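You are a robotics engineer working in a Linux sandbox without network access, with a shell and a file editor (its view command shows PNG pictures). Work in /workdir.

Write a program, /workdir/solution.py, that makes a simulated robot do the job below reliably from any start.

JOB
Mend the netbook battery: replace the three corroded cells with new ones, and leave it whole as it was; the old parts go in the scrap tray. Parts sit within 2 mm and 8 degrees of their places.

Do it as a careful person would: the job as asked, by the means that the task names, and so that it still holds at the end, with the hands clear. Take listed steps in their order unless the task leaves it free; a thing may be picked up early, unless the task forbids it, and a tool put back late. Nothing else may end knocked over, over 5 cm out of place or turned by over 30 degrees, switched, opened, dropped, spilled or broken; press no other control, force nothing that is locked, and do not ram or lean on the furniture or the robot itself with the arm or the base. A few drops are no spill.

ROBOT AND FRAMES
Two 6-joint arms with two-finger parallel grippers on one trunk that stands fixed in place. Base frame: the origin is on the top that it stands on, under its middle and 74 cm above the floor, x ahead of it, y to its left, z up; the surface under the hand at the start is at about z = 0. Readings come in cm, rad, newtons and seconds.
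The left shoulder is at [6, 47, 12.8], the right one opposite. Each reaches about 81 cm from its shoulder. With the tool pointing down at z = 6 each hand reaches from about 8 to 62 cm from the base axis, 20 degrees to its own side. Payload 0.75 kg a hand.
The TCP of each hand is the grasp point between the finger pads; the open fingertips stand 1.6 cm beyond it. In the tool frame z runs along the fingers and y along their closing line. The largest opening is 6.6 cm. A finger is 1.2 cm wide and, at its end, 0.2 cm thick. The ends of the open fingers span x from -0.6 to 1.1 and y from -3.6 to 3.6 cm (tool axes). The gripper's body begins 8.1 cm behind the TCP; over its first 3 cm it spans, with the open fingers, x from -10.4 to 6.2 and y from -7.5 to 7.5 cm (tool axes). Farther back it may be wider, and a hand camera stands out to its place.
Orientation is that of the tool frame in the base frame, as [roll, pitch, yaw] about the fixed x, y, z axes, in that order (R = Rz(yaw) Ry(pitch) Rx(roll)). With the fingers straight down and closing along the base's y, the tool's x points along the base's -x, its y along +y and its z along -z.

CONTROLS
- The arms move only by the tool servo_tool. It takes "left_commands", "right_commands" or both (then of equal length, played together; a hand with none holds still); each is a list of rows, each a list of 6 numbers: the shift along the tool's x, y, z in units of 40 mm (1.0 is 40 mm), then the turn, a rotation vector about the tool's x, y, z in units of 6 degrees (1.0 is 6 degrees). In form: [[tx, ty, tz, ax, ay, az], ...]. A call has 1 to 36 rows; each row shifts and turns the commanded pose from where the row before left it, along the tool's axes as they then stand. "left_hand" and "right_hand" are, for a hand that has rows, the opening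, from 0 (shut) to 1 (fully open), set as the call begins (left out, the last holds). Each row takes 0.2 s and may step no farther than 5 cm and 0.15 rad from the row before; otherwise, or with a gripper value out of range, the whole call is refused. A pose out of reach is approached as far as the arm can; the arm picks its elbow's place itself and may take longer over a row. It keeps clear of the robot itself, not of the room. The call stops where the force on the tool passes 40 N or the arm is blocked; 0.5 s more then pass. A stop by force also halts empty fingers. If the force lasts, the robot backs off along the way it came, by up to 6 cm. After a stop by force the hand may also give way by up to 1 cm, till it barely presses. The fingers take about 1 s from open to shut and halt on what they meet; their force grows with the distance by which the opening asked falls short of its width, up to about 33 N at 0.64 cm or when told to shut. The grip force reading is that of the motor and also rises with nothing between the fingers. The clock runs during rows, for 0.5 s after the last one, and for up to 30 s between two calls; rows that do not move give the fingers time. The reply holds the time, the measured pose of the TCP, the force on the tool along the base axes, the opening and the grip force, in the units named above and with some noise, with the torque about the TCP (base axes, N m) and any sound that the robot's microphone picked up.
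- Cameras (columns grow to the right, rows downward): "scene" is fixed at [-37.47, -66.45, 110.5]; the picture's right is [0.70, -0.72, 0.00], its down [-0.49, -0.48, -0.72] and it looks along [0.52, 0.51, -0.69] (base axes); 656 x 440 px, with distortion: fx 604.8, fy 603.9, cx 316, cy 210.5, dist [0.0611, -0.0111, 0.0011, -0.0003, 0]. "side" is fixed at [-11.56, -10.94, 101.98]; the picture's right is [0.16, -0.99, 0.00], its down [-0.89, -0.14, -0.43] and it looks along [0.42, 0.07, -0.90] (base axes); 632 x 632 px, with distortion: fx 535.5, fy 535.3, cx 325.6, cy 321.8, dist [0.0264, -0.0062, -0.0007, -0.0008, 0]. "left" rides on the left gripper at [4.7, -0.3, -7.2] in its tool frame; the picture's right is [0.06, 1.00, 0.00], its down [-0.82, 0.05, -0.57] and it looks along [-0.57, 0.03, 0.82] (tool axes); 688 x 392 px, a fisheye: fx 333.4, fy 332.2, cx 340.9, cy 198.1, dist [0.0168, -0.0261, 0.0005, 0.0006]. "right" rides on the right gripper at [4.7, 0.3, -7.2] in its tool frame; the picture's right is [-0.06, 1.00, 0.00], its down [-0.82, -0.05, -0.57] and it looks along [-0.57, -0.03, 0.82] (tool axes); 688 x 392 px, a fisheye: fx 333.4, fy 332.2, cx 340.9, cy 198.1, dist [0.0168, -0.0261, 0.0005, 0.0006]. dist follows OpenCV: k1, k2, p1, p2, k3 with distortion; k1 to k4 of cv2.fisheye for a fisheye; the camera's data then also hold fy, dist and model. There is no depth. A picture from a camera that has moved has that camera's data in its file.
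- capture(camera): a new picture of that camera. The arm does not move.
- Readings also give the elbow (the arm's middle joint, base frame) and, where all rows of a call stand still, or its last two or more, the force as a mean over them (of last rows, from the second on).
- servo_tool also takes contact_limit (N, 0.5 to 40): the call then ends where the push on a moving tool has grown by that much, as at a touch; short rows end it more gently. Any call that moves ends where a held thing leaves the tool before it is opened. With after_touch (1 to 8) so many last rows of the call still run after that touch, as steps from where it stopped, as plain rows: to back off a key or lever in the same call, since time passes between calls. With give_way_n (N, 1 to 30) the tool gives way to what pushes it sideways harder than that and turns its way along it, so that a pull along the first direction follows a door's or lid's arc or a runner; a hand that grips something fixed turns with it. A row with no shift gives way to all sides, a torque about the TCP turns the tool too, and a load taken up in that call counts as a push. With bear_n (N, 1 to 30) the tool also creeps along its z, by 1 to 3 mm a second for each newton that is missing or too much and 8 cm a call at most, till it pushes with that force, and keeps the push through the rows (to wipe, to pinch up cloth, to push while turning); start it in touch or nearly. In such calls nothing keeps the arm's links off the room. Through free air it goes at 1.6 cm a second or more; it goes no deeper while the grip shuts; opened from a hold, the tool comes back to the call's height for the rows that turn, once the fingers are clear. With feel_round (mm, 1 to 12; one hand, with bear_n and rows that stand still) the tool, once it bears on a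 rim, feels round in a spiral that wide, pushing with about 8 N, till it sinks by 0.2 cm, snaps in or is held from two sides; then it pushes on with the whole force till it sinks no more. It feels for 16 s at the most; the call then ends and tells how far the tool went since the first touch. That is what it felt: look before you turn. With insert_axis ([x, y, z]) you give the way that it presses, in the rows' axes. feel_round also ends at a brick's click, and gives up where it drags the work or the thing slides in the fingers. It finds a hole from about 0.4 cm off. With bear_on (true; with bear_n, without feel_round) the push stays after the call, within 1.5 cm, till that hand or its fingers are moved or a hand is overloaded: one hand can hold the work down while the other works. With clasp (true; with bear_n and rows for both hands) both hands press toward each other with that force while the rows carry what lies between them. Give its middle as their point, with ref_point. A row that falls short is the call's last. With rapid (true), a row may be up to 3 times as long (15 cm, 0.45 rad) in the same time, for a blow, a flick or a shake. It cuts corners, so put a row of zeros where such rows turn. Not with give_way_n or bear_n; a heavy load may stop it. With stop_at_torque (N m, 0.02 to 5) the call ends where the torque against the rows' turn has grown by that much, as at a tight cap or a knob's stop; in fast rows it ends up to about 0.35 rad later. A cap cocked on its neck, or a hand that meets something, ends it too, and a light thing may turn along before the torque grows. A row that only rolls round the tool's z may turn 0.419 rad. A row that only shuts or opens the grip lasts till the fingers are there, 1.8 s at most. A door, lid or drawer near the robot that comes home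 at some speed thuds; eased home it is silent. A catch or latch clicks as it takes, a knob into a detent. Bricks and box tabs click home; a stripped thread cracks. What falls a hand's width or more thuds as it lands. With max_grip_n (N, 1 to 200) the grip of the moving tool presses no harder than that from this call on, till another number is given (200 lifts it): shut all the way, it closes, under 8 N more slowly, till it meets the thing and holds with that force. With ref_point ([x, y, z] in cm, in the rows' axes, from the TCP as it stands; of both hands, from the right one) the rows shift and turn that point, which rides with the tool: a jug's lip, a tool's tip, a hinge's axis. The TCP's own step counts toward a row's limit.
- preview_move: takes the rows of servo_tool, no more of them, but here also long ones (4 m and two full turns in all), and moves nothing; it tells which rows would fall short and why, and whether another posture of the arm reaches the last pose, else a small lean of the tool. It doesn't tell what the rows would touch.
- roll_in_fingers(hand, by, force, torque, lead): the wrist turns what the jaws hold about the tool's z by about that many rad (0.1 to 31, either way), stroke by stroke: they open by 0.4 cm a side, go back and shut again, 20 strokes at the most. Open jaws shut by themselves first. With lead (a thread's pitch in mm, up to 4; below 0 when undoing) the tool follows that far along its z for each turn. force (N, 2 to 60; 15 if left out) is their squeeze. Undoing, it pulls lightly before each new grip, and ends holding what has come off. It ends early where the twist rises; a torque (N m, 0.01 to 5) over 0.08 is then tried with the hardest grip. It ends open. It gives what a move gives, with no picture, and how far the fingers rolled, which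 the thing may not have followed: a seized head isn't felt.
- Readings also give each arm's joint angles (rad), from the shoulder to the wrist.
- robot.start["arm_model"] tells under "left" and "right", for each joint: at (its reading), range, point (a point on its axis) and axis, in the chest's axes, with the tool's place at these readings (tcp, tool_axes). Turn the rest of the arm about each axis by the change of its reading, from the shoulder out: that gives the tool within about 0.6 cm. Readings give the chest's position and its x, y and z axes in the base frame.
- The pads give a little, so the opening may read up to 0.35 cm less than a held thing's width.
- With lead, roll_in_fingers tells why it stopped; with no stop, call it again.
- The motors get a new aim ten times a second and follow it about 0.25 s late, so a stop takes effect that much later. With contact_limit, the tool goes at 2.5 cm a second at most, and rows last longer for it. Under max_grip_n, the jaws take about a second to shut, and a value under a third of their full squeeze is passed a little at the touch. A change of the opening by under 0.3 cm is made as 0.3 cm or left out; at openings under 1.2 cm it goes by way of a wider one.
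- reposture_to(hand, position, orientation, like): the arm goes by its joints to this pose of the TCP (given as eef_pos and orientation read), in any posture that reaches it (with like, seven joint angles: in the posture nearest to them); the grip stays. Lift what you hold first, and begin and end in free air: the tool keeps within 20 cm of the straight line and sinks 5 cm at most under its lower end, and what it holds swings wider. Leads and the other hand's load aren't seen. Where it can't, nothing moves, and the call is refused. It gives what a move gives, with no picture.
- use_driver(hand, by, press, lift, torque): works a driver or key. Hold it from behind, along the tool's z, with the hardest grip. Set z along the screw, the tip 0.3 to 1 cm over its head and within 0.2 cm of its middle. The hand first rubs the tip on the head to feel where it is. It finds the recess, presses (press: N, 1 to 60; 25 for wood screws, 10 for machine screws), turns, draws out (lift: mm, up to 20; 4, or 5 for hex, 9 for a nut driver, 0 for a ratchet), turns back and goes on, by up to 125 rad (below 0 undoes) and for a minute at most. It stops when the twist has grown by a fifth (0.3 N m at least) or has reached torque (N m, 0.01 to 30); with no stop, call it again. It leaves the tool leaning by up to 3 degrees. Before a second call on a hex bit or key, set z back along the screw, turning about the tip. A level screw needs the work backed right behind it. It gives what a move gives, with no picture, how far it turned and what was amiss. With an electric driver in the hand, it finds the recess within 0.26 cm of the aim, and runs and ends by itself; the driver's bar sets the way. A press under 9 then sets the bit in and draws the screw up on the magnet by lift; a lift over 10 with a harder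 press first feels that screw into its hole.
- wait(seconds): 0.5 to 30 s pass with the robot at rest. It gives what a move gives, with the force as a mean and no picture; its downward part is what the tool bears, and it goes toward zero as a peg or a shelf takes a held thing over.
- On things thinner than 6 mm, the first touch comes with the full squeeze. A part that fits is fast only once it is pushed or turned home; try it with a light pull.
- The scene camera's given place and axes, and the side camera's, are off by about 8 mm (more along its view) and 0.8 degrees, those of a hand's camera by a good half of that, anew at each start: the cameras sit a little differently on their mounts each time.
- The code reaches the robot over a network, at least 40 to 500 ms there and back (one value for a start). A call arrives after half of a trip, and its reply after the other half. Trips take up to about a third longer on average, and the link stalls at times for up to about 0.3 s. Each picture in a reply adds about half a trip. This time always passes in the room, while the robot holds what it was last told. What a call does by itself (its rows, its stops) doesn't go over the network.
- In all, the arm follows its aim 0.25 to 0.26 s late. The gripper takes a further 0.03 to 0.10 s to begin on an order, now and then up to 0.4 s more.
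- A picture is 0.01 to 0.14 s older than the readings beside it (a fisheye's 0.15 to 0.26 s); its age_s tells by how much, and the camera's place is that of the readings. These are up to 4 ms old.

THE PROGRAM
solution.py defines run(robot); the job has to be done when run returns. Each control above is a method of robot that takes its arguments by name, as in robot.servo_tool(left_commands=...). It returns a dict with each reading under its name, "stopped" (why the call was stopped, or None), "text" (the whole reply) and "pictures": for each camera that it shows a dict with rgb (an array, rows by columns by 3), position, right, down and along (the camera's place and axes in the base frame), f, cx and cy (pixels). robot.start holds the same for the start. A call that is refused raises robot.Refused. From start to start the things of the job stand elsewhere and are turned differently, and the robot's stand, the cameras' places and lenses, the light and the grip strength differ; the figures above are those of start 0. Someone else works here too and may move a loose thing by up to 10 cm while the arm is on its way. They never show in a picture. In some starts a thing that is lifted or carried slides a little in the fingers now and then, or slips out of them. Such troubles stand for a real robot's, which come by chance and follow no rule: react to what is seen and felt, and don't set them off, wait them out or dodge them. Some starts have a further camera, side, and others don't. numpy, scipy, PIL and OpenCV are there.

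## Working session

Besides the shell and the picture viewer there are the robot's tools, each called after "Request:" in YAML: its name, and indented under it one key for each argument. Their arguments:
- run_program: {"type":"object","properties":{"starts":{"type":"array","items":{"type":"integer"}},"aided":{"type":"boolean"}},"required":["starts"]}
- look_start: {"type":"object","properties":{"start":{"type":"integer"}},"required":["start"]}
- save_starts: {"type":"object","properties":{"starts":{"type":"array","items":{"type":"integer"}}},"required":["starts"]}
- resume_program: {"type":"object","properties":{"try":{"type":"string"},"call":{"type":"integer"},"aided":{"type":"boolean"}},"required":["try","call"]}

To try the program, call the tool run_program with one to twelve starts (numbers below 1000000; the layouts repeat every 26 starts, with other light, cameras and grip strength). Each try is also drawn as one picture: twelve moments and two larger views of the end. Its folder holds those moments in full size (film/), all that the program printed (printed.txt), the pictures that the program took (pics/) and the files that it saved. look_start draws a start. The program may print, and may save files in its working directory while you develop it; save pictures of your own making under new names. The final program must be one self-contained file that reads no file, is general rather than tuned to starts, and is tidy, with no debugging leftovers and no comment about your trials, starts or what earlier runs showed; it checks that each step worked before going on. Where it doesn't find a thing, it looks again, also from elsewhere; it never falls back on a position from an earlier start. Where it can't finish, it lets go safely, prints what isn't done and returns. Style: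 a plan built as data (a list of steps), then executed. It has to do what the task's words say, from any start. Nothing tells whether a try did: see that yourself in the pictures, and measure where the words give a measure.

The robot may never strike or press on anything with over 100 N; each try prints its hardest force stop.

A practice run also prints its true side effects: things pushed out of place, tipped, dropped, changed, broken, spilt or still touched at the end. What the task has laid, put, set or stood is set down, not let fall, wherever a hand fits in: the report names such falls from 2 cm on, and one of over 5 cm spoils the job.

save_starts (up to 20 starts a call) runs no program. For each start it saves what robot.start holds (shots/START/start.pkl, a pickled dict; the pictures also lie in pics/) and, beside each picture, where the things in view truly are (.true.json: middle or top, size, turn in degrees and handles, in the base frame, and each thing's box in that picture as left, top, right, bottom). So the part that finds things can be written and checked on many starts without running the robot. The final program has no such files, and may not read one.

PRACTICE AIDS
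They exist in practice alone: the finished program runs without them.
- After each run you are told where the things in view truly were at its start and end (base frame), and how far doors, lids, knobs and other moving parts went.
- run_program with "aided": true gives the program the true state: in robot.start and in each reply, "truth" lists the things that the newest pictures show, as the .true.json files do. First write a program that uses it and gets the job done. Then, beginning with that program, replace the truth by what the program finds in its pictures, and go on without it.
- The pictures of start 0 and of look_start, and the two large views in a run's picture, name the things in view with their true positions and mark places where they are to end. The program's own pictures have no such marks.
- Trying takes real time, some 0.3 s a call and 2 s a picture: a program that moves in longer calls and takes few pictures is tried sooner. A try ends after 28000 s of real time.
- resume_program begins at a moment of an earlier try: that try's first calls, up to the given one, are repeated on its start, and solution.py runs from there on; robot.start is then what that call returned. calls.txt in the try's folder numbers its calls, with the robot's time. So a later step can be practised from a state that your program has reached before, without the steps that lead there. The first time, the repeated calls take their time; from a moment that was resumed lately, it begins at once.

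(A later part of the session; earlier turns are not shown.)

```bash
cd /workdir; wc -l src/*.py; grep -n -A25 TROUBLE runs/040_start183/notes.txt | head -120
```

```text
    7 src/00_head.py
   74 src/10_geometry.py
  287 src/20_vision.py
   33 src/25_hand.py
   88 src/30_models.py
  291 src/40_arm.py
  200 src/50_table.py
  384 src/60_worker.py
  395 src/70_job.py
 1759 total
102:[184] TROUBLE a pose is out of reach ['scrap:1588', 'let_go:1313', 'rise:1136', 'go:1089', 'move:665', 'path:567']
103-[184] RECOVER
104:[184] TROUBLE a pose is out of reach ['recover:1710', 'free_hands:1703', 'rise:1136', 'go:1089', 'move:665', 'path:567']
105-[184] RECOVER
106:[184] TROUBLE a pose is out of reach ['recover:1710', 'free_hands:1703', 'rise:1136', 'go:1089', 'move:665', 'path:567']
107-[184] RECOVER
108:[184] TROUBLE a pose is out of reach ['recover:1710', 'free_hands:1703', 'rise:1136', 'go:1089', 'move:665', 'path:567']
109-[184] STEP let go t 389
110:[184] TROUBLE a pose is out of reach ['give_up:1719', 'free_hands:1703', 'rise:1136', 'go:1089', 'move:665', 'path:567']
111-[184] RECOVER
112:[184] TROUBLE a pose is out of reach ['recover:1710', 'free_hands:1703', 'rise:1136', 'go:1089', 'move:665', 'path:567']
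113-[184] RECOVER
114:[184] TROUBLE a pose is out of reach ['recover:1710', 'free_hands:1703', 'rise:1136', 'go:1089', 'move:665', 'path:567']
115-[184] RECOVER
116:[184] TROUBLE a pose is out of reach ['recover:1710', 'free_hands:1703', 'rise:1136', 'go:1089', 'move:665', 'path:567']
```

```bash
cd /workdir; cat src/40_arm.py
```

```text
# ---------------------------------------------------------------- arms

JOINTS = [0, 1, 3, 4, 5, 6]  # the third entry of a joint list is not a joint on these arms
DOWN = np.diag([-1.0, 1.0, -1.0])
FULL_OPENING = 6.6
UPPER_ARM, WALL_GAP = 30.0, 7.8  # its length, and how far its top may swing out beside the shoulder
STIFFNESS = np.array([65.0, 260.0, 230.0, 18.0, 55.0, 15.0])  # N m per rad


class Trouble(Exception):
    """A step did not work."""


def grasp(point, yaw=0.0, lean=0.0, spin=0.0):
    """The tool pose that has the fingertips' middle at this point and the wrist leaning towards yaw.

    The camera stands out towards yaw + 180 degrees, unless spin turns the tool about its own axis."""
    R = turn(Z, yaw) @ turn(Y, lean) @ turn(Z, spin) @ DOWN
    return pose(R, np.asarray(point, float) - R @ TIP)


class Chain:
    """An arm's kinematics."""

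    def __init__(self, model, chest):
        self.zero, self.range, points, axes = (np.array(model[k], float)[JOINTS]
                                               for k in ("at", "range", "point", "axis"))
        self.points, self.axes = points + chest, unit(axes)
        self.tool = pose(Rotation.from_matrix(np.transpose(model["tool_axes"])).as_matrix(), model["tcp"] + chest)
        self.shoulder = self.points[1]
        self.roll_sign = np.sign(self.axes[5] @ self.tool[:3, 2])

    def forward(self, q):
        """The tool's pose, the Jacobian, and a point on each joint's axis."""
        turns = Rotation.from_rotvec(self.axes * (q - self.zero)[:, None]).as_matrix()
        T, axes, points = np.eye(4), [], []
        for R, axis, point in zip(turns, self.axes, self.points):
            axes.append(T[:3, :3] @ axis)
            points.append(apply(T, point))
            T = T @ pose(R, point - R @ point)
        T = T @ self.tool
        return T, np.vstack([np.cross(axes, T[:3, 3] - points).T, np.transpose(axes)]), np.array(points)

    def corrected(self, errors):
        """This chain with an offset in each joint and a twist at the tool."""
        chain = copy.copy(self)
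        chain.zero, chain.tool = self.zero - errors[:6], self.tool @ from_twist(errors[6:12])
        return chain

    def solve(self, target, q=None):
        """Joint angles for a tool pose, near q or else with the elbow up; None if there are none."""
        fresh = q is None
        if fresh:
            out = target[:3, 3] - 20 * target[:3, 2] - self.shoulder
            q = np.array([self.axes[0, 2] * np.arctan2(out[1], out[0]), 0.2, 1.7, 0.0, 1.2, 0.0])
            q[5] = self.roll_sign * np.radians(yaw_of(inv(self.forward(q)[0]) @ target))
        for _ in range(30):
            T, J, _ = self.forward(q)
            error = np.r_[target[:3, 3] - T[:3, 3], Rotation.from_matrix(target[:3, :3] @ T[:3, :3].T).as_rotvec()]
            if np.abs(error).max() < 1e-4:
                return np.r_[q[:5], wrap(q[5], 2 * np.pi)] if fresh else q
            step = np.linalg.lstsq(J, error, rcond=None)[0]
            q = q + step / max(1.0, np.abs(step).max() / 0.4)
        return None

    def room(self, q):
        """How far these angles stay from the joints' ends, a stretched elbow, a straight wrist and the side wall."""
        if q is None:
            return -np.inf
        swing = UPPER_ARM * np.sin(q[1]) * np.sin(self.axes[0, 2] * q[0]) * np.sign(self.shoulder[1])
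        return min((q - self.range[:, 0]).min(), (self.range[:, 1] - q).min(), q[2] - 0.3, q[4] - 0.15,
                   (WALL_GAP - swing) / 8)

    def path(self, q, target, cm, degrees):
        """Joint angles along a straight line to the target, with the wrist rolling the way it can."""
        end = self.solve(target)
        if self.room(end) < 0.01:
            raise Trouble("a pose is out of reach")
        first, last = (self.forward(np.r_[a[:5], 0.0])[0] for a in (q, end))
        start = self.forward(q)[0]
        swing = Rotation.from_matrix(first[:3, :3].T @ last[:3, :3]).as_rotvec()
        roll = self.roll_sign * (end[5] - q[5])
        angle = np.degrees(norm(swing + roll * Z))
        count = int(max(norm(target[:3, 3] - start[:3, 3]) / cm, angle / degrees)) + 1
        path = []
        for t in np.arange(1, count + 1) / count:
            R = first[:3, :3] @ Rotation.from_rotvec(t * swing).as_matrix()
            R = R @ turn(Z, np.degrees(self.roll_sign * q[5] + t * roll))
            q_next = self.solve(pose(R, (1 - t) * start[:3, 3] + t * target[:3, 3]), path[-1] if path else q)
            if q_next is None:
                raise Trouble("the way to a pose is out of reach")
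            path.append(q_next)
        return path


class Arm:
    """One arm and its camera.

    motors is the chain as the readings give it, body the chain as it truly is. A running estimate of
    each joint's sag and friction lets a move land on its target."""

    def __init__(self, robot, readings, sounds, side):
        self.robot, self.readings, self.sounds, self.side = robot, readings, sounds, side
        self.motors = self.body = Chain(readings["arm_model"][side], np.array(readings["chest position"]))
        self.aim = self.read_pose
        self.lag = np.c_[np.zeros(6), [2, 12, 9, 3, 4, 3]] * 1e-3
        self.lag_cov = np.tile(np.diag([6e-3, 1.5e-3]) ** 2, (6, 1, 1))
        view = View(readings["pictures"][side])
        self.gain = view.balance()
        self.stated_mount = self.mount = inv(self.read_pose) @ view.T
        self.mount_readings, self.stops, self.other = [], [], None

    def reading(self, name):
        return np.array(self.readings[f"{self.side}_{name}"], float)

    @property
    def read_pose(self):
        return pose(Rotation.from_euler("xyz", self.reading("orientation")).as_matrix(), self.reading("eef_pos"))

    def angles(self, read_pose):
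        q = self.reading("joint angles")[JOINTS]
        solved = self.motors.solve(read_pose, q)
        return q if solved is None else solved

    @property
    def q(self):
        return self.angles(self.read_pose)

    @property
    def pose(self):
        return self.body.forward(self.q)[0]

    @property
    def opening(self):
        return float(self.reading("opening"))

    def listen(self, reply):
        self.sounds += [text for text in reply.get("text", "").splitlines() if text.startswith("heard")]
        return reply

    def reaches(self, *targets, margin=0.08):
        return all(self.body.room(self.body.solve(target)) > margin for target in targets)

    def play(self, aims, opening=None, **options):
        """Leads the commanded pose through these poses; tells whether all rows were played."""
        if opening is not None:
            options[self.side + "_hand"] = float(np.clip(opening / FULL_OPENING, 0, 1))
        rows = []
        for aim in aims:
            twist = to_twist(inv(self.aim) @ aim)
            parts = int(max(norm(twist[:3]) / 4.8, norm(twist[3:]) / 0.145)) + 1
            for i in range(parts):
                back = Rotation.from_rotvec(-twist[3:] * i / parts)
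                row = np.r_[back.apply(twist[:3]) / 4, np.degrees(twist[3:]) / 6] / parts
                rows.append(np.round(row, 7).tolist())
            self.aim = aim
        for i in range(0, len(rows), 36):
            try:
                reply = self.robot.servo_tool(**{self.side + "_commands": rows[i:i + 36]}, **options)
            except self.robot.Refused as refusal:
                self.aim = self.read_pose
                raise Trouble(f"a move was refused: {refusal}")
            self.readings.update(self.listen(reply))
            if reply["stopped"]:
                self.other.aim = self.other.read_pose  # a stop lets both hands go slack
                self.stops.append(self.pose)
            if reply["stopped"] or "out of reach" in reply["text"]:
                self.aim = self.read_pose
                return False
        return True

    def move(self, *targets, cm=3.0, degrees=7.0, rest=2, free=True, **options):
        """Moves along straight lines through the targets; free says that nothing is touched on the way."""
        path, aims, sense = [self.q], [], np.zeros(6)
        for target in targets:
            path += self.body.path(path[-1], target, cm, degrees)
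        for before, q in zip(path, path[1:]):
            sense = np.clip(sense + (q - before) / 0.002, -1, 1)
            aimed = q + self.lag[:, 0] + sense * self.lag[:, 1]
            aims.append(self.motors.forward(aimed)[0])
        whole = self.play(aims + aims[-1:] * rest, **options)
        if whole and free:
            self.learn(aimed - self.q, sense, min(norm(path[-1] - path[0]), 1.0))
        return whole

    def settle(self, target, within=0.15, **options):
        """Moves to a target near by, and once or twice more if it lands off it."""
        for _ in range(3):
            if not self.move(target, cm=1.0, **options):
                return False
            if norm(self.error(target)[:3]) < within:
                break
        return True

    def line_up(self, target, point):
        """Turns the wrist till the shoulder alone can lower a point on the tool on to its place at the target.

        The joints stick and slip, so a small correction is made as a hop away and back."""
        hopped = np.zeros(3, bool)
        for _ in range(10):
            q, aimed = self.q, self.angles(self.aim)
            T, J, _ = self.body.forward(q)
            J[:3] += np.cross(J[3:].T, T[:3, :3] @ point).T
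            step = np.linalg.solve(J[np.ix_([0, 1, 2, 5], [1, 3, 4, 5])], self.error(target, point)[[0, 1, 2, 5]])[1:]
            off = np.abs(step) > (0.002, 0.002, 0.005)
            if not off.any():
                break
            first = q[3:] + step + self.lag[3:, 0] - 0.5 * self.lag[3:, 1]
            aimed[3:] = np.where(off, np.where(hopped, aimed[3:] + 0.7 * step, first), aimed[3:])
            hopped |= off
            away = aimed + 0.02 * np.r_[0, 0, 0, off]
            if not self.play([self.motors.forward(a)[0] for a in (away, away, aimed, aimed)]):
                return False
        return True

    def sink(self, z):
        """Lowers the TCP to this height on the shoulder alone; the other joints stay stuck and keep it in line."""
        q, aimed = self.q, self.angles(self.aim)
        T, J, _ = self.body.forward(q)
        step = (z - T[2, 3]) / J[2, 1]
        change = (q[1] + step + self.lag[1, 0] + np.sign(step) * self.lag[1, 1] - aimed[1]) * np.eye(6)[1]
        return self.play([self.motors.forward(aimed + t * change)[0] for t in (0.25, 0.5, 0.75, 1, 1)])

    def error(self, target, point=TIP):
        """The shift of a point on the tool, and the turn, that are missing to the target."""
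        T = self.pose
        return np.r_[apply(target, point) - apply(T, point), to_twist(target @ inv(T))[3:]]

    def learn(self, lag, sense, travel):
        for j in range(6):
            cov = self.lag_cov[j] + np.diag([0.7e-3 + 8e-3 * travel, 0.5e-3 * travel]) ** 2
            h = np.array([1.0, sense[j]])
            noise = 2.5e-3 + (1 - abs(sense[j])) * self.lag[j, 1]
            gain = cov @ h / (h @ cov @ h + noise ** 2)
            self.lag[j] += gain * np.clip(lag[j] - h @ self.lag[j], -0.02, 0.02)
            self.lag[j, 1] = np.clip(self.lag[j, 1], 1e-3, 25e-3)
            self.lag_cov[j] = cov - np.outer(gain, h @ cov)

    def push(self, force, rows=2):
        """Shifts the commanded pose by what makes the soft joints push with that much more force."""
        q = self.q
        step = self.body.forward(q)[1][:3].T @ force / 100 / STIFFNESS
        aimed = self.angles(self.aim)
        return self.play([self.motors.forward(aimed + step * (i + 1) / rows)[0] for i in range(rows)])

    def grip(self, opening, rows=1, **options):
        self.play([self.aim] * rows, opening, **options)
        return self.opening

    def look(self):
        view = View(self.listen(self.robot.capture(camera=self.side))["pictures"][self.side])
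        # The arm may have crept on since its last reading; the camera's stated pose tells where to.
        self.mount_readings.append(to_twist(inv(self.read_pose @ self.stated_mount) @ view.T))
        usual = self.stated_mount @ from_twist(np.median(self.mount_readings, axis=0))
        view.q, view.opening = self.angles(view.T @ inv(usual)), self.opening
        self.place(view)
        self.gain = view.balance(self.gain)
        return view

    def place(self, view):
        """Gives a picture the camera's pose, and the fingers' outline, as they are now known."""
        view.tool = self.body.forward(view.q)[0]
        view.T = view.tool @ self.mount
        view.hidden = finger_mask(view, self.mount, view.opening)

    def fit_camera(self, views):
        """Finds how the camera sits on the hand from the clearest of these pictures of the open fingers."""
        for view in views:
            view.hidden = np.zeros_like(view.hidden)
        mount, share = max((fit_mount(view, self.stated_mount) for view in views), key=lambda fit: fit[1])
        if share < 0.6:
            raise Trouble(f"the {self.side} camera does not show its fingers")
        self.mount = mount
        for view in views:
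            self.place(view)

    def calibrate(self, sightings, place, known):
        """Finds the arm's errors from (view, fit) pairs of one thing that lies flat at about this place.

        Returns the thing's place and how badly the pairs agree, in standard deviations."""
        scale = np.r_[np.radians([1, 1, 1, 3, 3, 3]), spread(0.1, 0.3), np.array([1, 1, 2]) * (0.1 if known else 5)]
        weights = [np.linalg.cholesky(inv(fit.cov + np.diag(spread(0.03, 0.08) ** 2))).T for _, fit in sightings]

        def misfit(x):
            body, back = self.motors.corrected(x * scale), inv(place @ flat(*(x * scale)[12:]))
            return np.concatenate([x] + [w @ to_twist(back @ body.forward(view.q)[0] @ self.mount @ fit.T)
                                         for w, (view, fit) in zip(weights, sightings)])

        x = least_squares(misfit, np.zeros(15)).x
        self.body = self.motors.corrected(x * scale)
        return place @ flat(*(x * scale)[12:]), np.sqrt(np.mean(misfit(x)[15:] ** 2))
```

```bash
cd /workdir; cat src/60_worker.py
```

```text
# ---------------------------------------------------------------- handling things

CARRY_Z, HOVER_Z = 4.0, 6.0  # heights of a carried thing's underside and of empty fingertips on the way
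HAND = np.array([(x, side * y, z) for x, y, z in ((-10.4, 2.5, -8), (-10.4, 2.5, -12), (6.2, 2.5, -7), (3, 7, -8),
                                                  (-3, 7, -8), (0, 4, -22), (-4, 0, -22), (4, 0, -22))
                 for side in (-1, 1)])
HUBS = [(22, 22), (26, 32), (18, 14), (32, 14), (32, 26), (28, 42), (22, 6)]
SWEEP = [grasp((26, y, 23), 90, lean) for y, lean in ((30, 0), (40, 0), (20, 0), (14, 10), (9, 22), (4, 35), (2, 45))]
NEAR = spread((0.5, 0.5, 0.12), (0.4, 0.3, 4))  # how well a thing's pose is known once it has been found
ASKEW = spread((0.5, 0.5, 0.4), (4, 6, 4))  # the same for a thing that lies on another
JUST_SEEN = spread((0.04, 0.2, 0.08), (0.3, 0.3, 1.5))
HELD = spread((0.6, 0.08, 0.4), (0.7, 8, 1.5))  # how far a thing may sit from where the fingers took it
GRIP_FORCE, MOST_LEAN = 30, 33
CLICKS = ("click", "snap")
CELL_OPENING = 2.05  # fingers that open wider beside a cell wedge between the case's walls


def at_height(T, z):
    """The tool pose with its fingertips at this height."""
    return raised(T, z - apply(T, TIP)[2])


def corners(boxes):
    return np.array([(x, y, z) for b in boxes for x in b[:, 0] for y in b[:, 1] for z in b[:, 2]])


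def misplacement(place, goal):
    """How far a thing is from its goal: in cm along it, across it and above it, and its slope in degrees."""
    T = inv(goal) @ place
    return np.r_[np.abs(T[:2, 3]), T[2, 3], abs(slope_of(T))]


class Thing:
    """A part and where it is; it goes along with the case or the tray while it lies in one."""

    def __init__(self, kind, place, inside=None):
        self.kind = kind
        self.put(place, inside)

    def put(self, place, inside):
        self.inside, self.offset = inside, inv(inside.place) @ place if inside else place

    @property
    def place(self):
        return self.inside.place @ self.offset if self.inside else self.offset

    @property
    def height(self):
        return self.place[2, 3] - self.kind.rest_z

    @property
    def spine(self):
        return apply(self.place, self.kind.spine)

    def touches(self, other):
        """Whether this thing lies in, on or against the other."""
        return box_gap(other.place, other.kind.half, self.spine).min() < self.kind.half[1] + 0.3


class Worker:
    """Finds, takes, carries and sets down things with the left hand."""

    def __init__(self, robot):
        readings, self.sounds = dict(robot.start), []
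        self.arm, self.helper = (Arm(robot, readings, self.sounds, side) for side in ("left", "right"))
        self.arm.other, self.helper.other = self.helper, self.arm
        self.table = Table()
        self.things, self.case, self.poles = [], None, ()
        self.held, self.hold = None, None  # the thing in the fingers and its pose in the tool frame
        self.hold_seen, self.lost = False, None

    def has_heard(self, *words):
        """Whether one of these sounds has come since a thing was last gripped."""
        return any(word in sound for word in words for sound in self.sounds)

    def lose(self, thing):
        """Notes that a thing is not where it should be and has to be looked for."""
        thing.put(levelled(raised(thing.place, -thing.height)), None)
        self.lost = thing

    def check_hold(self):
        thing = self.held
        if thing and self.arm.opening < thing.kind.width - 0.5:
            thing.put(self.arm.pose @ self.hold, None)
            self.lose(thing)
            self.held = None
            raise Trouble(f"the {thing.kind.name} slipped out of the fingers")

    # ------------------------------------------------------------ moving

    def clearance(self, *poses):
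        """How far the hand stays from tall things at these poses."""
        points = HAND if self.held is None else np.r_[HAND, apply(self.hold, corners(self.held.kind.boxes))]
        return min(map_values(self.table.from_tall, apply(T, points)).min() for T in poses)

    def roominess(self, *poses):
        """The clearance at these poses as far as it matters; none where they are out of reach."""
        return min(self.clearance(*poses), 2.5) if self.arm.reaches(*poses, margin=0.15) else -np.inf

    def awkwardness(self, *poses):
        """A cost for too little room at these poses, and for the stops that the arm has met near the first."""
        stops = sum(apart(stop, poses[0]) < 7 and norm(to_twist(inv(stop) @ poses[0])[3:]) < 0.2
                    for stop in self.arm.stops)
        return 3 * stops - 2 * min(self.clearance(*poses), 2.5)

    def go(self, *targets, **options):
        """Moves through the targets; where the arm is stopped, it backs off."""
        start = self.arm.pose
        if not self.arm.move(*targets, **options):
            self.check_hold()
            here = self.arm.pose
            back = to_twist(inv(here) @ start)
            self.arm.play([here @ from_twist(back * min(1.0, 4 / norm(back[:3])))])
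            raise Trouble("the arm was stopped on its way")

    def settle(self, target, **options):
        if not self.arm.settle(target, **options):
            self.check_hold()
            raise Trouble("the arm was stopped")

    def route_room(self, route):
        path = [self.arm.q]
        try:
            for target in route:
                path += self.arm.body.path(path[-1], target, 3.0, 12.0)
        except Trouble:
            return -np.inf
        if min(map(self.arm.body.room, path[1:])) < 0:
            return -np.inf
        return self.clearance(*(self.arm.body.forward(q)[0] for q in path))

    def travel(self, target, **options):
        """Goes to a pose above the parts, by a detour where the straight way passes something tall."""
        self.rise(slack=0.8)
        start = self.arm.pose
        needed = min(2.0, self.clearance(start, target)) - 0.5
        z = max(apply(T, TIP)[2] for T in (start, target))
        best = [target]
        room = self.route_room(best)
        for hub in sorted(HUBS, key=lambda hub: norm(hub - start[:2, 3]) + norm(hub - target[:2, 3])):
            if room >= needed:
                break
            route = [pose(T[:3, :3], np.r_[hub, z] - T[:3, :3] @ TIP) for T in (start, target)] + [target]
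            room, best = max((room, best), (self.route_room(route), route), key=lambda option: option[0])
        self.go(*best, cm=2.2 if self.held else 3.0, **options)

    def over(self, target):
        """The pose above this one at which the hand, with what it holds, clears all the parts."""
        if self.held is None:
            return at_height(target, HOVER_Z)
        return raised(target, CARRY_Z - apply(target @ self.hold, corners(self.held.kind.boxes))[:, 2].min())

    def rise(self, slack=0.0):
        target = self.over(self.arm.pose)
        if target[2, 3] > self.arm.pose[2, 3] + slack:
            self.go(target, cm=0.8)

    # ------------------------------------------------------------ looking

    def model(self, thing):
        if thing.kind is not CASE:
            return thing.kind.model
        contents = [b + part.offset[:3, 3] for part in self.things if part.inside is thing for b in part.kind.boxes]
        return case_model(contents, self.poles)

    def look(self):
        """A new picture; a held thing is measured in it and then blanked out."""
        view = self.arm.look()
        if apart(self.helper.pose, view.tool) < 12:
            view = view.without(inv(view.T) @ self.helper.pose, SHUT_FINGERS)
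        if self.held is None:
            return view
        kind = self.held.kind
        self.check_hold()
        prior = inv(self.arm.mount) @ self.hold
        start = search_pose(view, prior, kind.model, {0: (1.2, 0.1), 2: (0.7, 0.1), 4: (0.25, 0.025)})
        fit = fit_pose(view, prior, kind.model, HELD, start)
        self.hold_seen = sound(fit, 0.3)
        if self.hold_seen:
            self.hold = self.arm.mount @ fit.T
        self.held.put(view.tool @ self.hold, None)
        return view.without(inv(self.arm.mount) @ self.hold, kind.boxes)

    def refit(self, thing, view, just_seen=False):
        """Measures a thing anew; tells whether the picture shows it about where it was.

        Of a thing just seen, the sides will do."""
        askew = thing.kind.width and thing.height > 0.25
        if just_seen:
            fit = fit_near(view, self.model(thing), thing.place, JUST_SEEN, (0, 0.4, 0, 2))
        elif askew:
            fit = fit_near(view, self.model(thing), thing.place, ASKEW)
        else:
            fit = fit_near(view, self.model(thing), raised(thing.place, -thing.height), NEAR)
        found = sound(fit, 0.3, 10) if just_seen else sound(fit)
        if found:
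            thing.put(unrolled(fit.place) if askew else levelled(fit.place), thing.inside)
        return found

    def unclaimed(self, fit, thing):
        """Whether a fit keeps clear of all the other things that look alike."""
        spine = apply(fit.place, thing.kind.spine)
        return all(norm(spine[:, None] - other.spine, axis=-1).min() > 0.8 for other in self.things
                   if other is not thing and other.kind.boxes is thing.kind.boxes)

    def recognise(self, thing, view):
        """Looks for a thing all over this picture; tells whether it is there."""
        for rough in (False, True) if thing.kind.width else (False,):
            fits = [fit for fit in sightings(view, thing.kind, self.model(thing), rough) if self.unclaimed(fit, thing)]
            if fits:
                fit = min(fits, key=lambda fit: apart(fit.place, thing.place))
                place = (fit if thing.kind.period == 360 else face(fit, thing.place)).place
                thing.put(unrolled(place) if rough else levelled(place), None)
                return True
        return False

    def vantage(self, target):
        """This pose, or where there is no room for it, one that looks at the same spot more from the side."""
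        tip = apply(target, TIP)
        spot = shift(*tip[:2])
        for angle in (0, 12, 24, 36):
            for axis in (X, -X, Y, -Y):
                T = at_height(spot @ pose(turn(axis, angle)) @ inv(spot) @ target, tip[2])
                if self.arm.reaches(T, margin=0.12) and self.clearance(T) > 1.0:
                    return T
        return target if self.arm.reaches(target, margin=0.02) else self.lookout(target)

    def lookout(self, place, back=6, z=18):
        """A pose from which the camera looks down on this place from well above."""
        for nearer in (0, 8, 16):
            for lean in (0, 15, -15, 30, 45):
                target = grasp((place[0, 3] - nearer, place[1, 3] + 0.42 * lean - back, z), 90, lean)
                if self.roominess(target) > 1.5:
                    return target
        return SWEEP[0]

    def find(self, thing):
        """Looks for a thing from above its last place, and then all over the table."""
        stations = [(2, 9)] * (thing is self.lost and thing.kind is not LID) + [(6, 18), (13, 18), (-1, 18)]
        for target in [self.lookout(thing.place, *station) for station in stations] + SWEEP:
            if self.held is None or self.clearance(target) > 1.5:
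                self.travel(target, opening=None if self.held else FULL_OPENING)
                if self.recognise(thing, self.look()):
                    return
        raise Trouble(f"the {thing.kind.name} is not to be found")

    def watch(self, thing, viewpoint, opening=FULL_OPENING):
        """Measures a thing from a viewpoint given in its own frame, following it if it has moved; returns the view."""
        for _ in range(5):
            before = thing.place
            if self.held:
                self.travel(before @ viewpoint)
            else:
                self.travel(self.vantage(before @ viewpoint), opening=opening)
            view = self.look()
            if not self.refit(thing, view):
                self.find(thing)
            elif apart(thing.place, before) < 0.6:
                return view
        raise Trouble(f"the {thing.kind.name} cannot be measured")

    # ------------------------------------------------------------ taking

    def close_on(self, thing, grip, measured):
        """Sinks from above to a grip given in the thing's frame; measured is the thing that the camera goes by."""
        kind = thing.kind
        above = kind.top - kind.pinch + 0.5
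        self.settle(raised(thing.place @ grip, above), opening=kind.width + (1.0 if kind is LID else 0.7))
        if not self.refit(measured, self.look(), just_seen=True):
            raise Trouble(f"the {measured.kind.name} is not where it was")
        target = thing.place @ grip
        self.settle(raised(target, above - 0.2))
        if kind.boxes is CELL_BOXES and thing.touches(self.case):
            self.go(at_height(target, max(apply(target, TIP)[2] + 0.5, self.case.height + 1.22)), cm=0.6, free=False)
            self.arm.grip(CELL_OPENING)
        self.go(target, cm=0.6, free=False)
        if self.arm.error(target)[2] < -0.25:
            self.arm.push(-2.5 * Z, 3)
        if self.arm.error(target)[2] < -0.35:
            raise Trouble(f"the fingers do not get down beside the {kind.name}")
        self.sounds.clear()
        if abs(self.arm.grip(0, max_grip_n=GRIP_FORCE) - (kind.width - 0.12)) > 0.25:
            raise Trouble(f"the fingers missed the {kind.name}")

    def have(self, thing):
        """Notes that the fingers hold this thing, which they have squared and centred."""
        T = inv(self.arm.pose) @ thing.place
        x = unit(T[:3, 0] * (1, 0, 1))
        y = Y * np.sign(T[1, 1])
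        self.held, self.hold = thing, pose(np.c_[x, y, np.cross(x, y)], T[:3, 3] * (1, 0, 1))
        thing.put(thing.place, None)
        if thing.kind is LID:
            self.case.kind = CASE

    def take(self, thing, choose_grip):
        """Picks a thing up; choose_grip gives the tool's pose in its frame once it is known where it lies."""
        measured = self.case if thing.inside is self.case else thing
        for _ in range(3):
            before, grip = thing.place, choose_grip()
            viewpoint = inv(measured.place) @ self.over(before @ grip)
            self.watch(measured, viewpoint, thing.kind.width + 3)
            if apart(thing.place, before) < 1.0:
                break
        self.close_on(thing, grip, measured)
        self.have(thing)
        self.rise()
        self.look()

    # ------------------------------------------------------------ setting down

    def tool_for(self, goal):
        """The tool's pose that has the held thing at this goal, but leans no more than the hand has room for."""
        T = goal @ inv(self.hold)
        lean = slope_of(T)
        return T @ shift(*TIP) @ pose(turn(Y, np.clip(lean, -MOST_LEAN, MOST_LEAN) - lean)) @ shift(*-TIP)

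    def lower(self, goal, tolerance, short=-0.1):
        """Lets the held thing down till it is that short of its goal; tells whether it got there, or else lifts it."""
        self.go(raised(self.tool_for(goal), short), cm=0.3, free=False)
        self.look()
        if self.has_heard(*CLICKS) or (misplacement(self.held.place, raised(goal, max(short, 0))) < tolerance).all():
            return True
        self.rise()
        return False

    def let_go(self, inside):
        """Opens the fingers a little and lifts them off."""
        thing, self.held = self.held, None
        thing.put(levelled(self.arm.pose @ self.hold), inside)
        if thing.kind is LID and inside:
            self.case.kind = PACK
        self.arm.grip(CELL_OPENING if thing.kind is NEW_CELL else thing.kind.width + 0.55, rows=3)
        self.rise()
        return thing

    def park(self):
        """Sets the held thing down on a bare part of the table."""
        thing = self.held
        for _ in range(4):
            for goal in self.table.free_places(thing, [other for other in self.things if other is not thing]):
                target = self.tool_for(goal)
                if self.arm.reaches(target, self.over(target), margin=0.25) and self.clearance(target) > 2.5:
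                    break
            else:
                break
            self.travel(self.over(target))
            self.look()
            self.go(raised(self.tool_for(goal), 0.8), cm=1.0)
            if self.lower(goal, (1.0, 1.0, 0.3, 1.0 + 15 / thing.kind.half[0])):
                self.let_go(None)
                return self.refit(thing, self.look())
            self.table.bare &= box_gap(goal, thing.kind.half, self.table.points) > 0
        raise Trouble(f"there is no room for the {thing.kind.name}")

    def seat(self, seat, entry, tolerance):
        """Puts the held thing in its seat in the case, whose guides begin entry above the seat."""
        thing, case = self.held, self.case
        for _ in range(3):
            if not np.allclose(self.tool_for(seat), seat @ inv(self.hold)):
                raise Trouble(f"the {thing.kind.name} has swung round in the fingers")
            # The held thing hides its seat, so the case is first measured from beside its end.
            hand = inv(case.place) @ self.over(case.place @ seat @ inv(self.hold))
            end = seat[0, 3] if thing.kind is NEW_CELL else 9.0 * np.sign(hand[0, 0])
            side = 4.2 if thing.kind is NEW_CELL else 3.9 + thing.kind.half[1]
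            asides = [shift(end - apply(hand, TIP)[0], y, 1.0) @ hand for y in (-side, side)]
            self.watch(case, max(asides, key=lambda T: self.roominess(case.place @ T)))
            self.travel(case.place @ hand)
            above = max(entry + 0.6, thing.kind.rest_z + 3.0 - seat[2, 3] if thing.kind is LID else 0)
            self.settle(raised(case.place @ seat @ inv(self.hold), above))
            view = self.look()
            if not self.hold_seen:
                raise Trouble(f"the {thing.kind.name} cannot be measured in the fingers")
            if thing.kind is not LID and not self.refit(case, view, just_seen=True):
                raise Trouble("the case is not where it was")
            target = raised(case.place @ seat @ inv(self.hold), entry)
            self.settle(raised(target, 0.4))
            if not (self.arm.line_up(raised(target, -0.1), self.hold[:3, 3]) and self.arm.sink(target[2, 3] - 0.4)):
                self.check_hold()
                raise Trouble("the arm was stopped")
            short = max(0.05, 0.8 - apply(seat @ inv(self.hold), TIP)[2])
            if self.lower(case.place @ seat, tolerance, short):
                return self.let_go(case)
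        raise Trouble(f"the {thing.kind.name} does not go into its seat")
```

```bash
cd /workdir; cat src/70_job.py
```

```text
# ---------------------------------------------------------------- the job

HELPER_REST = grasp((28, -34, 22))
# Viewpoints in the battery's frame, whose x points towards the right arm.
CALIBRATION = [grasp((6, 0, 14), 180, 20), grasp((0, -4, 14), 90, 5), grasp((-8, 0, 7)), grasp((9, 0, 6), 180)]
END_VIEW = grasp((9.5, 0, 9), 180)
EAR = np.array([11.95, 0.0, 0.85])
EAR_PRESSES = [grasp(EAR, yaw, lean, spin)
               for lean in (44, 39) for yaw in (0, 8, -8, 16, -16, -24) for spin in (90, -90)]
HELPER_VIEWS = [grasp((12, 0, 14), -35, 45, -35), grasp((12, 0, 13), 8, 48, -45), grasp((13, 0, 12), 0, 50, 55)]
PULL_GRIP = grasp((10.0, 0, LID.pinch), 180, 20)
FINGERS_OUTSIDE = np.array([(x, side * y, z) for x, y, z in ((-0.1, 1.4, 1.45), (1.0, 1.4, 1.45), (-0.3, 1.7, 0.4),
                                                             (1.2, 1.7, 0.4), (-0.5, 2.0, -0.6), (1.5, 2.0, -0.6),
                                                             (0.4, 2.4, -2), (0.4, 5.6, -4.3), (-10.4, 2.5, -8))
                            for side in (-1, 1)])


def seat_view(x):
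    return grasp((x - 0.5, 0, 7), 180, 20)


def cell_seat(index, pole=1):
    return flat(SEAT_X[index], 0, 90 - 90 * pole, SEAT_Z)


class Job(Worker):
    """The steps of the repair. Each may be begun anew after trouble, and checks its result."""

    # ------------------------------------------------------------ getting ready

    def clear_helper(self):
        helper = self.helper
        if apply(helper.pose, TIP)[2] < 8:
            helper.move(raised(helper.pose, 1.5), cm=0.4, rest=0, free=False)
            helper.move(helper.pose @ shift(z=-8), rest=0)
        if apart(helper.pose, HELPER_REST) > 3 and not helper.move(at_height(helper.pose, 18), HELPER_REST):
            raise Trouble("the right hand does not get out of the way")

    def calibrate(self, arm, views, place, known):
        """Finds an arm's errors from its pictures of the battery; returns the battery's place."""
        pairs = [(view, face(fit, place)) for view in views for fit in sightings(view, PACK, rough=True)[:1]]
        before = arm.body
        for first in range(len(pairs) - 2):
            found, misfit = arm.calibrate(pairs[first:], place if known else flat(*pairs[-1][1].place[:2, 3],
                                          yaw_of(pairs[-1][1].place)), known)
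            if misfit < 2.0:
                return found
        arm.body = before
        raise Trouble("the pictures of the battery do not agree")

    def survey(self):
        """Maps the table, calibrates the left arm on the battery, and finds the tray and the new cells."""
        arm = self.arm
        self.clear_helper()
        views = []
        for target in SWEEP:
            self.go(target, opening=FULL_OPENING)
            views.append(self.look())
        arm.fit_camera(views)
        self.table = Table(views)
        fits = [fit for view in views for fit in sightings(view, PACK, rough=True)]
        if not fits:
            raise Trouble("the battery is not to be found")
        best = face(max(fits, key=lambda fit: fit.count), flat(0, 0, -90)).place
        self.case = Thing(PACK, flat(*best[:2, 3], yaw_of(best)))
        close = []
        for viewpoint in CALIBRATION:
            self.travel(self.vantage(self.case.place @ viewpoint))
            close.append(self.look())
        self.case.put(self.calibrate(arm, views + close, self.case.place, False), None)
        for view in views:
            arm.place(view)
        self.table = Table(views)
        self.lid, self.board = (Thing(kind, self.case.place @ seat, self.case)
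                                for kind, seat in ((LID, LID_SEAT), (BOARD, BOARD_SEAT)))
        self.old = [Thing(OLD_CELL, self.case.place @ cell_seat(i), self.case) for i in range(3)]
        self.things = [self.case, self.lid, self.board] + self.old
        self.tray, = self.collect(TRAY, 1, views)
        self.new = self.collect(NEW_CELL, 3, views)

    def collect(self, kind, count, views):
        """So many things of a kind, from these pictures or else from new ones."""
        found = []
        for fit in sorted((fit for view in views for fit in sightings(view, kind)),
                          key=lambda fit: -fit.share * fit.in_view / (0.1 + fit.sd[:2].max())):
            if len(found) < count and all(apart(fit.place, thing.place) > 1.6 for thing in found):
                found.append(Thing(kind, levelled(fit.place)))
        self.things += found
        while len(found) < count:
            found.append(Thing(kind, raised(self.case.place, kind.rest_z)))
            self.find(found[-1])
            self.things.append(found[-1])
        return found

    # ------------------------------------------------------------ opening

    def hold_case_down(self):
        """Calibrates the right arm on the battery, then presses its shut fingers on the case's ear."""
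        helper, case = self.helper, self.case

        def merit(target):
            room = min(helper.body.room(helper.body.solve(raised(case.place @ target, z))) for z in (0, 6))
            return 12 * min(room, 0.25) + min(self.clearance(case.place @ target), 2.0)

        press = max(EAR_PRESSES, key=merit)
        views = []
        for viewpoint in HELPER_VIEWS + [raised(press, 6)]:
            if helper.reaches(case.place @ viewpoint):
                if not helper.move(case.place @ viewpoint, opening=FULL_OPENING):
                    raise Trouble("the right hand does not get to the battery")
                views.append(helper.look())
        if not views:
            raise Trouble("the battery is out of the right hand's reach")
        helper.fit_camera(views)
        press = self.calibrate(helper, views, case.place, True) @ press
        if not (helper.move(raised(press, 4), opening=0) and helper.settle(raised(press, 0.5))
                and helper.move(raised(press, 0.05), cm=0.2, free=False) and helper.push(-14 * Z, 4)):
            raise Trouble("the right hand does not get to the case's ear")
        if not -0.8 < helper.error(press)[2] < 0.35:
            raise Trouble("the right fingers missed the case's ear")

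    def pull_lid(self):
        """Pulls harder and harder till the lid pops or comes away, and holds the case down to match."""
        arm, helper = self.arm, self.helper
        start, ear_z = arm.pose, helper.pose[2, 3]
        for _ in range(12):
            pulling = arm.push(3.5 * Z)
            if pulling and not self.has_heard("pop") and helper.reading("contact_force")[2] < 24:
                pulling = helper.push(-3 * Z)
            came_away = arm.pose[2, 3] > start[2, 3] + 1.1 and abs(helper.pose[2, 3] - ear_z) < 0.3
            if self.has_heard("pop") or came_away:
                return
            if not pulling:
                break
        self.go(start, cm=0.3, free=False)
        raise Trouble("the lid does not come off")

    def take_lid_off(self):
        case, lid = self.case, self.lid
        if lid.inside is case:
            self.watch(case, END_VIEW)
            self.travel(self.vantage(case.place @ grasp((-10, 0, 8), 180, 10)))
            self.hold_case_down()
            self.watch(case, at_height(PULL_GRIP, 6.5))
            self.close_on(lid, PULL_GRIP, case)
            start = self.arm.pose
            self.pull_lid()
            lid.put(self.arm.pose @ inv(start) @ lid.place, None)
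            self.have(lid)
            self.go(raised(start, 1.2), self.over(start), cm=0.4, free=False)
            self.clear_helper()
            self.look()
            self.park()
        elif lid.touches(case):
            self.take(lid, lambda: self.long_grip(lid, LID_SEAT, 3.0))
            self.park()

    def lift_board_out(self):
        if self.board.touches(self.case):
            self.watch(self.case, END_VIEW)
            self.take(self.board, lambda: grasp((0, 0, BOARD.pinch), 180))
            self.park()

    # ------------------------------------------------------------ the cells

    def tray_place(self):
        """Where the held cell can be set down lowest in the tray, and with the most room left for the others."""
        others = [cell.offset for cell in self.old if cell.inside is self.tray]
        body = [(x, y, z) for x in np.linspace(-3.25, 3.25, 7) for y, z in ((-0.9, 0), (0, -0.9), (0.9, 0))]
        points = np.r_[apply(inv(self.hold), FINGERS_OUTSIDE), body]
        centres = np.array([(x, y, TRAY_FLOOR + CELL_RADIUS) for x in np.arange(-3, 3.1, 0.5)
                            for y in np.arange(-3.5, 3.6, 0.5)])
        options = []
        for yaw in range(0, 360, 10):
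            for roll in (0, -15, 15, -30, 30, -45, 45):
                R = turn(Z, yaw) @ turn(X, roll)
                P = centres[:, None] + points @ R.T
                ground = np.where((np.abs(P[..., :2]) < (4.4, 5.4)).all(-1), TRAY_FLOOR, 2.6)
                for other in others:
                    ground = np.maximum(ground, 2.2 * (box_gap(other, OLD_CELL.half, P) < 0.35))
                lift = np.maximum((ground - P[..., 2]).max(1), 0)
                cost = 10 * lift + 0.02 * abs(roll) + 0.03 * abs(wrap(yaw, 90)) + 0.5 * abs(R[1, 0])
                cost += 0.2 * np.abs(centres @ R[:, 0]) - 0.2 * np.abs(centres @ turn(Z, yaw)[:, 1])
                options += [(cost[i], R, centres[i] + lift[i] * Z) for i in np.argsort(cost)[:40]]
        for _, R, centre in sorted(options, key=lambda option: option[0]):
            goal = self.tray.place @ pose(R, centre)
            target = goal @ inv(self.hold)
            if (norm(apply(target, WRIST) - self.arm.body.shoulder) < 59
                    and self.arm.reaches(target, self.over(target), margin=0.05) and self.clearance(target) > 0.5):
                return goal
        raise Trouble("the scrap tray is out of reach")

    def watch_tray(self):
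        return self.watch(self.tray, inv(self.tray.place) @ self.lookout(self.tray.place))

    def unseen_in_tray(self):
        """Looks into the tray; tells how many more cells should lie in it than cover its red floor."""
        tray, view = self.tray, self.watch_tray()
        floor = grid_points(box(4.8, 5.8, 0)[:, :2], TRAY_FLOOR + CELL_RADIUS)
        uv = view.project(apply(inv(view.T) @ tray.place, floor))
        r, g, b = np.moveaxis(view.sample(uv), -1, 0)
        covered = broad(((g - b > 0.15 * r) | (g > 0.8 * r)) & view.sees(uv), 0.8).sum() * GRID ** 2
        return sum(cell.inside is tray for cell in self.old) - covered / CELL_AREA

    def scrap(self, index):
        cell, tray = self.old[index], self.tray
        if cell.inside is tray:
            return
        if cell.inside is self.case:
            self.watch(self.case, END_VIEW)
        self.take(cell, lambda: self.cell_grip(cell, None, (20, 0)))
        for most_above in (0.6, 0.6, 1.9):
            self.travel(raised(self.over(self.tray_place() @ inv(self.hold)), 0.5))
            view = self.look()
            if not (self.refit(tray, view) or self.refit(tray, view, just_seen=True)):
                self.watch_tray()
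            goal = self.tray_place()
            self.travel(self.over(goal @ inv(self.hold)))
            self.settle(raised(goal @ inv(self.hold), 2.2), within=0.25)
            if self.lower(goal, (1.0, 1.0, most_above, 12)):
                break
        else:
            raise Trouble("the corroded cell does not get down into the tray")
        self.let_go(tray)
        if self.unseen_in_tray() > 0.75:
            self.lose(cell)
            raise Trouble("the corroded cell does not lie in the tray")

    def read_poles(self):
        """Reads from the marks on the case's floor which way round each cell belongs."""
        poles = []
        for x in SEAT_X:
            view = self.watch(self.case, seat_view(x))
            marks = [apply(inv(view.T) @ self.case.place @ shift(x + side * MARK_X, 0, FLOOR_Z),
                           patch(0.2, 0.1) @ (X, Y)) for side in (1, -1)]
            red = [np.mean(view.sample(view.project(mark)) @ (1, -1, 0)) for mark in marks]
            if max(red) < 25 or min(red) > max(red) / 2:
                raise Trouble("the pole marks cannot be read")
            poles.append(1 if red[0] > red[1] else -1)
        self.poles = poles

    def cell_grip(self, cell, seat, leans):
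        """The grip on a cell that leaves the hand the most room, there and at its seat."""
        options = []
        for yaw in (0, 180):
            for rank, lean in enumerate(leans):
                for side_lean in (0,) if cell.inside else (0, -15, 15):
                    grip = grasp((0, 0, cell.kind.pinch), yaw, lean)
                    targets = [cell.place @ pose(turn(X, side_lean)) @ grip]
                    targets += [] if seat is None else [self.case.place @ seat @ grip]
                    if self.arm.reaches(*targets, *map(self.over, targets), margin=0.15):
                        cost = 0.5 * rank + 0.06 * abs(side_lean) + self.awkwardness(*targets)
                        options.append((cost + 0.3 * targets[-1][1, 0], inv(cell.place) @ targets[0]))
        if not options:
            raise Trouble(f"a {cell.kind.name} is out of reach")
        return min(options, key=lambda option: option[0])[1]

    def check_seated(self, thing, seat, tolerance):
        """Looks whether a thing that was let go lies in its seat."""
        thing.put(self.case.place @ seat, self.case)
        view = self.watch(self.case, seat_view(seat[0, 3]))
        fit = fit_near(view, thing.kind.model, thing.place, spread(0.5, (1, 6, 4)), (0.8, 0.5, 0.7, 4))
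        if not (sound(fit) and (misplacement(fit.place, thing.place) < tolerance).all()):
            self.lose(thing)
            raise Trouble(f"the {thing.kind.name} does not lie in its seat")

    def fit_cell(self, index):
        seat, tolerance = cell_seat(index, self.poles[index]), (0.4, 0.3, 0.3, 6)
        goal = self.case.place @ seat
        cell = min((cell for cell in self.new if cell.inside is None), key=lambda cell: apart(cell.place, goal))
        self.watch(self.case, END_VIEW)
        self.take(cell, lambda: self.cell_grip(cell, seat, (0, 20, -15, 28, -28)))
        self.seat(seat, 2.5, tolerance)
        self.check_seated(cell, seat, tolerance)

    # ------------------------------------------------------------ closing

    def long_grip(self, thing, seat, x):
        """A grip on the board or the lid, x from its middle towards the camera."""
        options = []
        for end in (1, -1):
            for lean in (0, 20):
                grip = grasp((end * x, 0, thing.kind.pinch), 90 + 90 * end, lean)
                targets = [thing.place @ grip, self.case.place @ seat @ grip]
                if self.arm.reaches(*targets, *map(self.over, targets), margin=0.15):
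                    options.append((0.02 * lean - end + self.awkwardness(*targets), grip))
        if not options:
            raise Trouble(f"the {thing.kind.name} is out of reach")
        return min(options, key=lambda option: option[0])[1]

    def put_board_back(self):
        tolerance = (0.3, 0.25, 0.25, 2)
        self.watch(self.case, END_VIEW)
        self.take(self.board, lambda: self.long_grip(self.board, BOARD_SEAT, 0.0))
        self.seat(BOARD_SEAT, 0.7, tolerance)
        self.check_seated(self.board, BOARD_SEAT, tolerance)

    def put_lid_on(self):
        if not self.lid.touches(self.case):
            self.watch(self.case, END_VIEW)
        self.take(self.lid, lambda: self.long_grip(self.lid, LID_SEAT, 3.0))
        self.seat(LID_SEAT, 0.9, (0.3, 0.25, 0.5, 2))

    def press_lid(self):
        """Presses harder and harder till the lid clicks, which it may have done as it was put on."""
        arm, case = self.arm, self.case
        self.watch(case, END_VIEW)
        for x in (0.0, 7.0, -7.0):
            top = case.place @ grasp((x, 0, 3.45), 180)
            self.travel(raised(top, 1.5), opening=0)
            self.settle(raised(top, 0.6))
            self.go(top, cm=0.2, free=False)
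            for _ in range(11):
                if not arm.push(-4 * Z) or self.has_heard(*CLICKS):
                    break
            self.go(raised(top, 1.0), cm=0.3, free=False)
            if self.has_heard(*CLICKS):
                return
        raise Trouble("the lid does not click")

    def inspect(self):
        """Looks whether the battery is whole and the corroded cells still lie in the tray."""
        self.watch(self.case, END_VIEW)
        if self.unseen_in_tray() > 0.75:
            raise Trouble("the tray does not show three cells")

    def withdraw(self):
        self.rise()
        self.travel(SWEEP[0], opening=FULL_OPENING)

    # ------------------------------------------------------------ after trouble

    def free_hands(self):
        """Gets both hands empty and clear of the parts."""
        arm = self.arm
        self.check_hold()
        if self.held is None and arm.reading("grip_force") > 5:
            arm.grip(arm.opening + 0.37, rows=3)
        self.rise()
        self.clear_helper()
        if self.held:
            self.park()

    def recover(self):
        """Frees the hands and finds what has got lost."""
        self.free_hands()
        if self.lost:
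            if self.lost.kind is OLD_CELL and self.unseen_in_tray() < -0.5:
                self.lost.put(self.lost.place, self.tray)
            else:
                self.find(self.lost)
            self.lost = None

    def give_up(self):
        self.free_hands()
        self.withdraw()


PLAN = [
    ("look over the table", Job.survey),
    ("take the lid off", Job.take_lid_off),
    ("lift the board out", Job.lift_board_out),
    *[(f"put corroded cell {i + 1} in the scrap tray", Job.scrap, i) for i in range(3)],
    ("read the pole marks", Job.read_poles),
    *[(f"lay new cell {i + 1} in, red end to plus", Job.fit_cell, i) for i in range(3)],
    ("put the board back", Job.put_board_back),
    ("put the lid on", Job.put_lid_on),
    ("press the lid till it clicks", Job.press_lid),
    ("look the work over", Job.inspect),
    ("take the hands away", Job.withdraw),
]
ATTEMPTS = 4


def attempt(job, title, action, *arguments):
    """Does one step, anew after trouble; tells whether it worked."""
    for tried in range(ATTEMPTS):
        try:
            if tried:
                job.recover()
            action(job, *arguments)
            return True
        except (Trouble, ValueError) as trouble:
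            print(f"{title}: {trouble}")
    return False


def run(robot):
    job = Job(robot)
    for done, step in enumerate(PLAN):
        if not attempt(job, *step):
            attempt(job, "let go", Job.give_up)
            print("Not done:", "; ".join(title for title, *_ in PLAN[done:]))
            return
    print("The battery is mended.")
```

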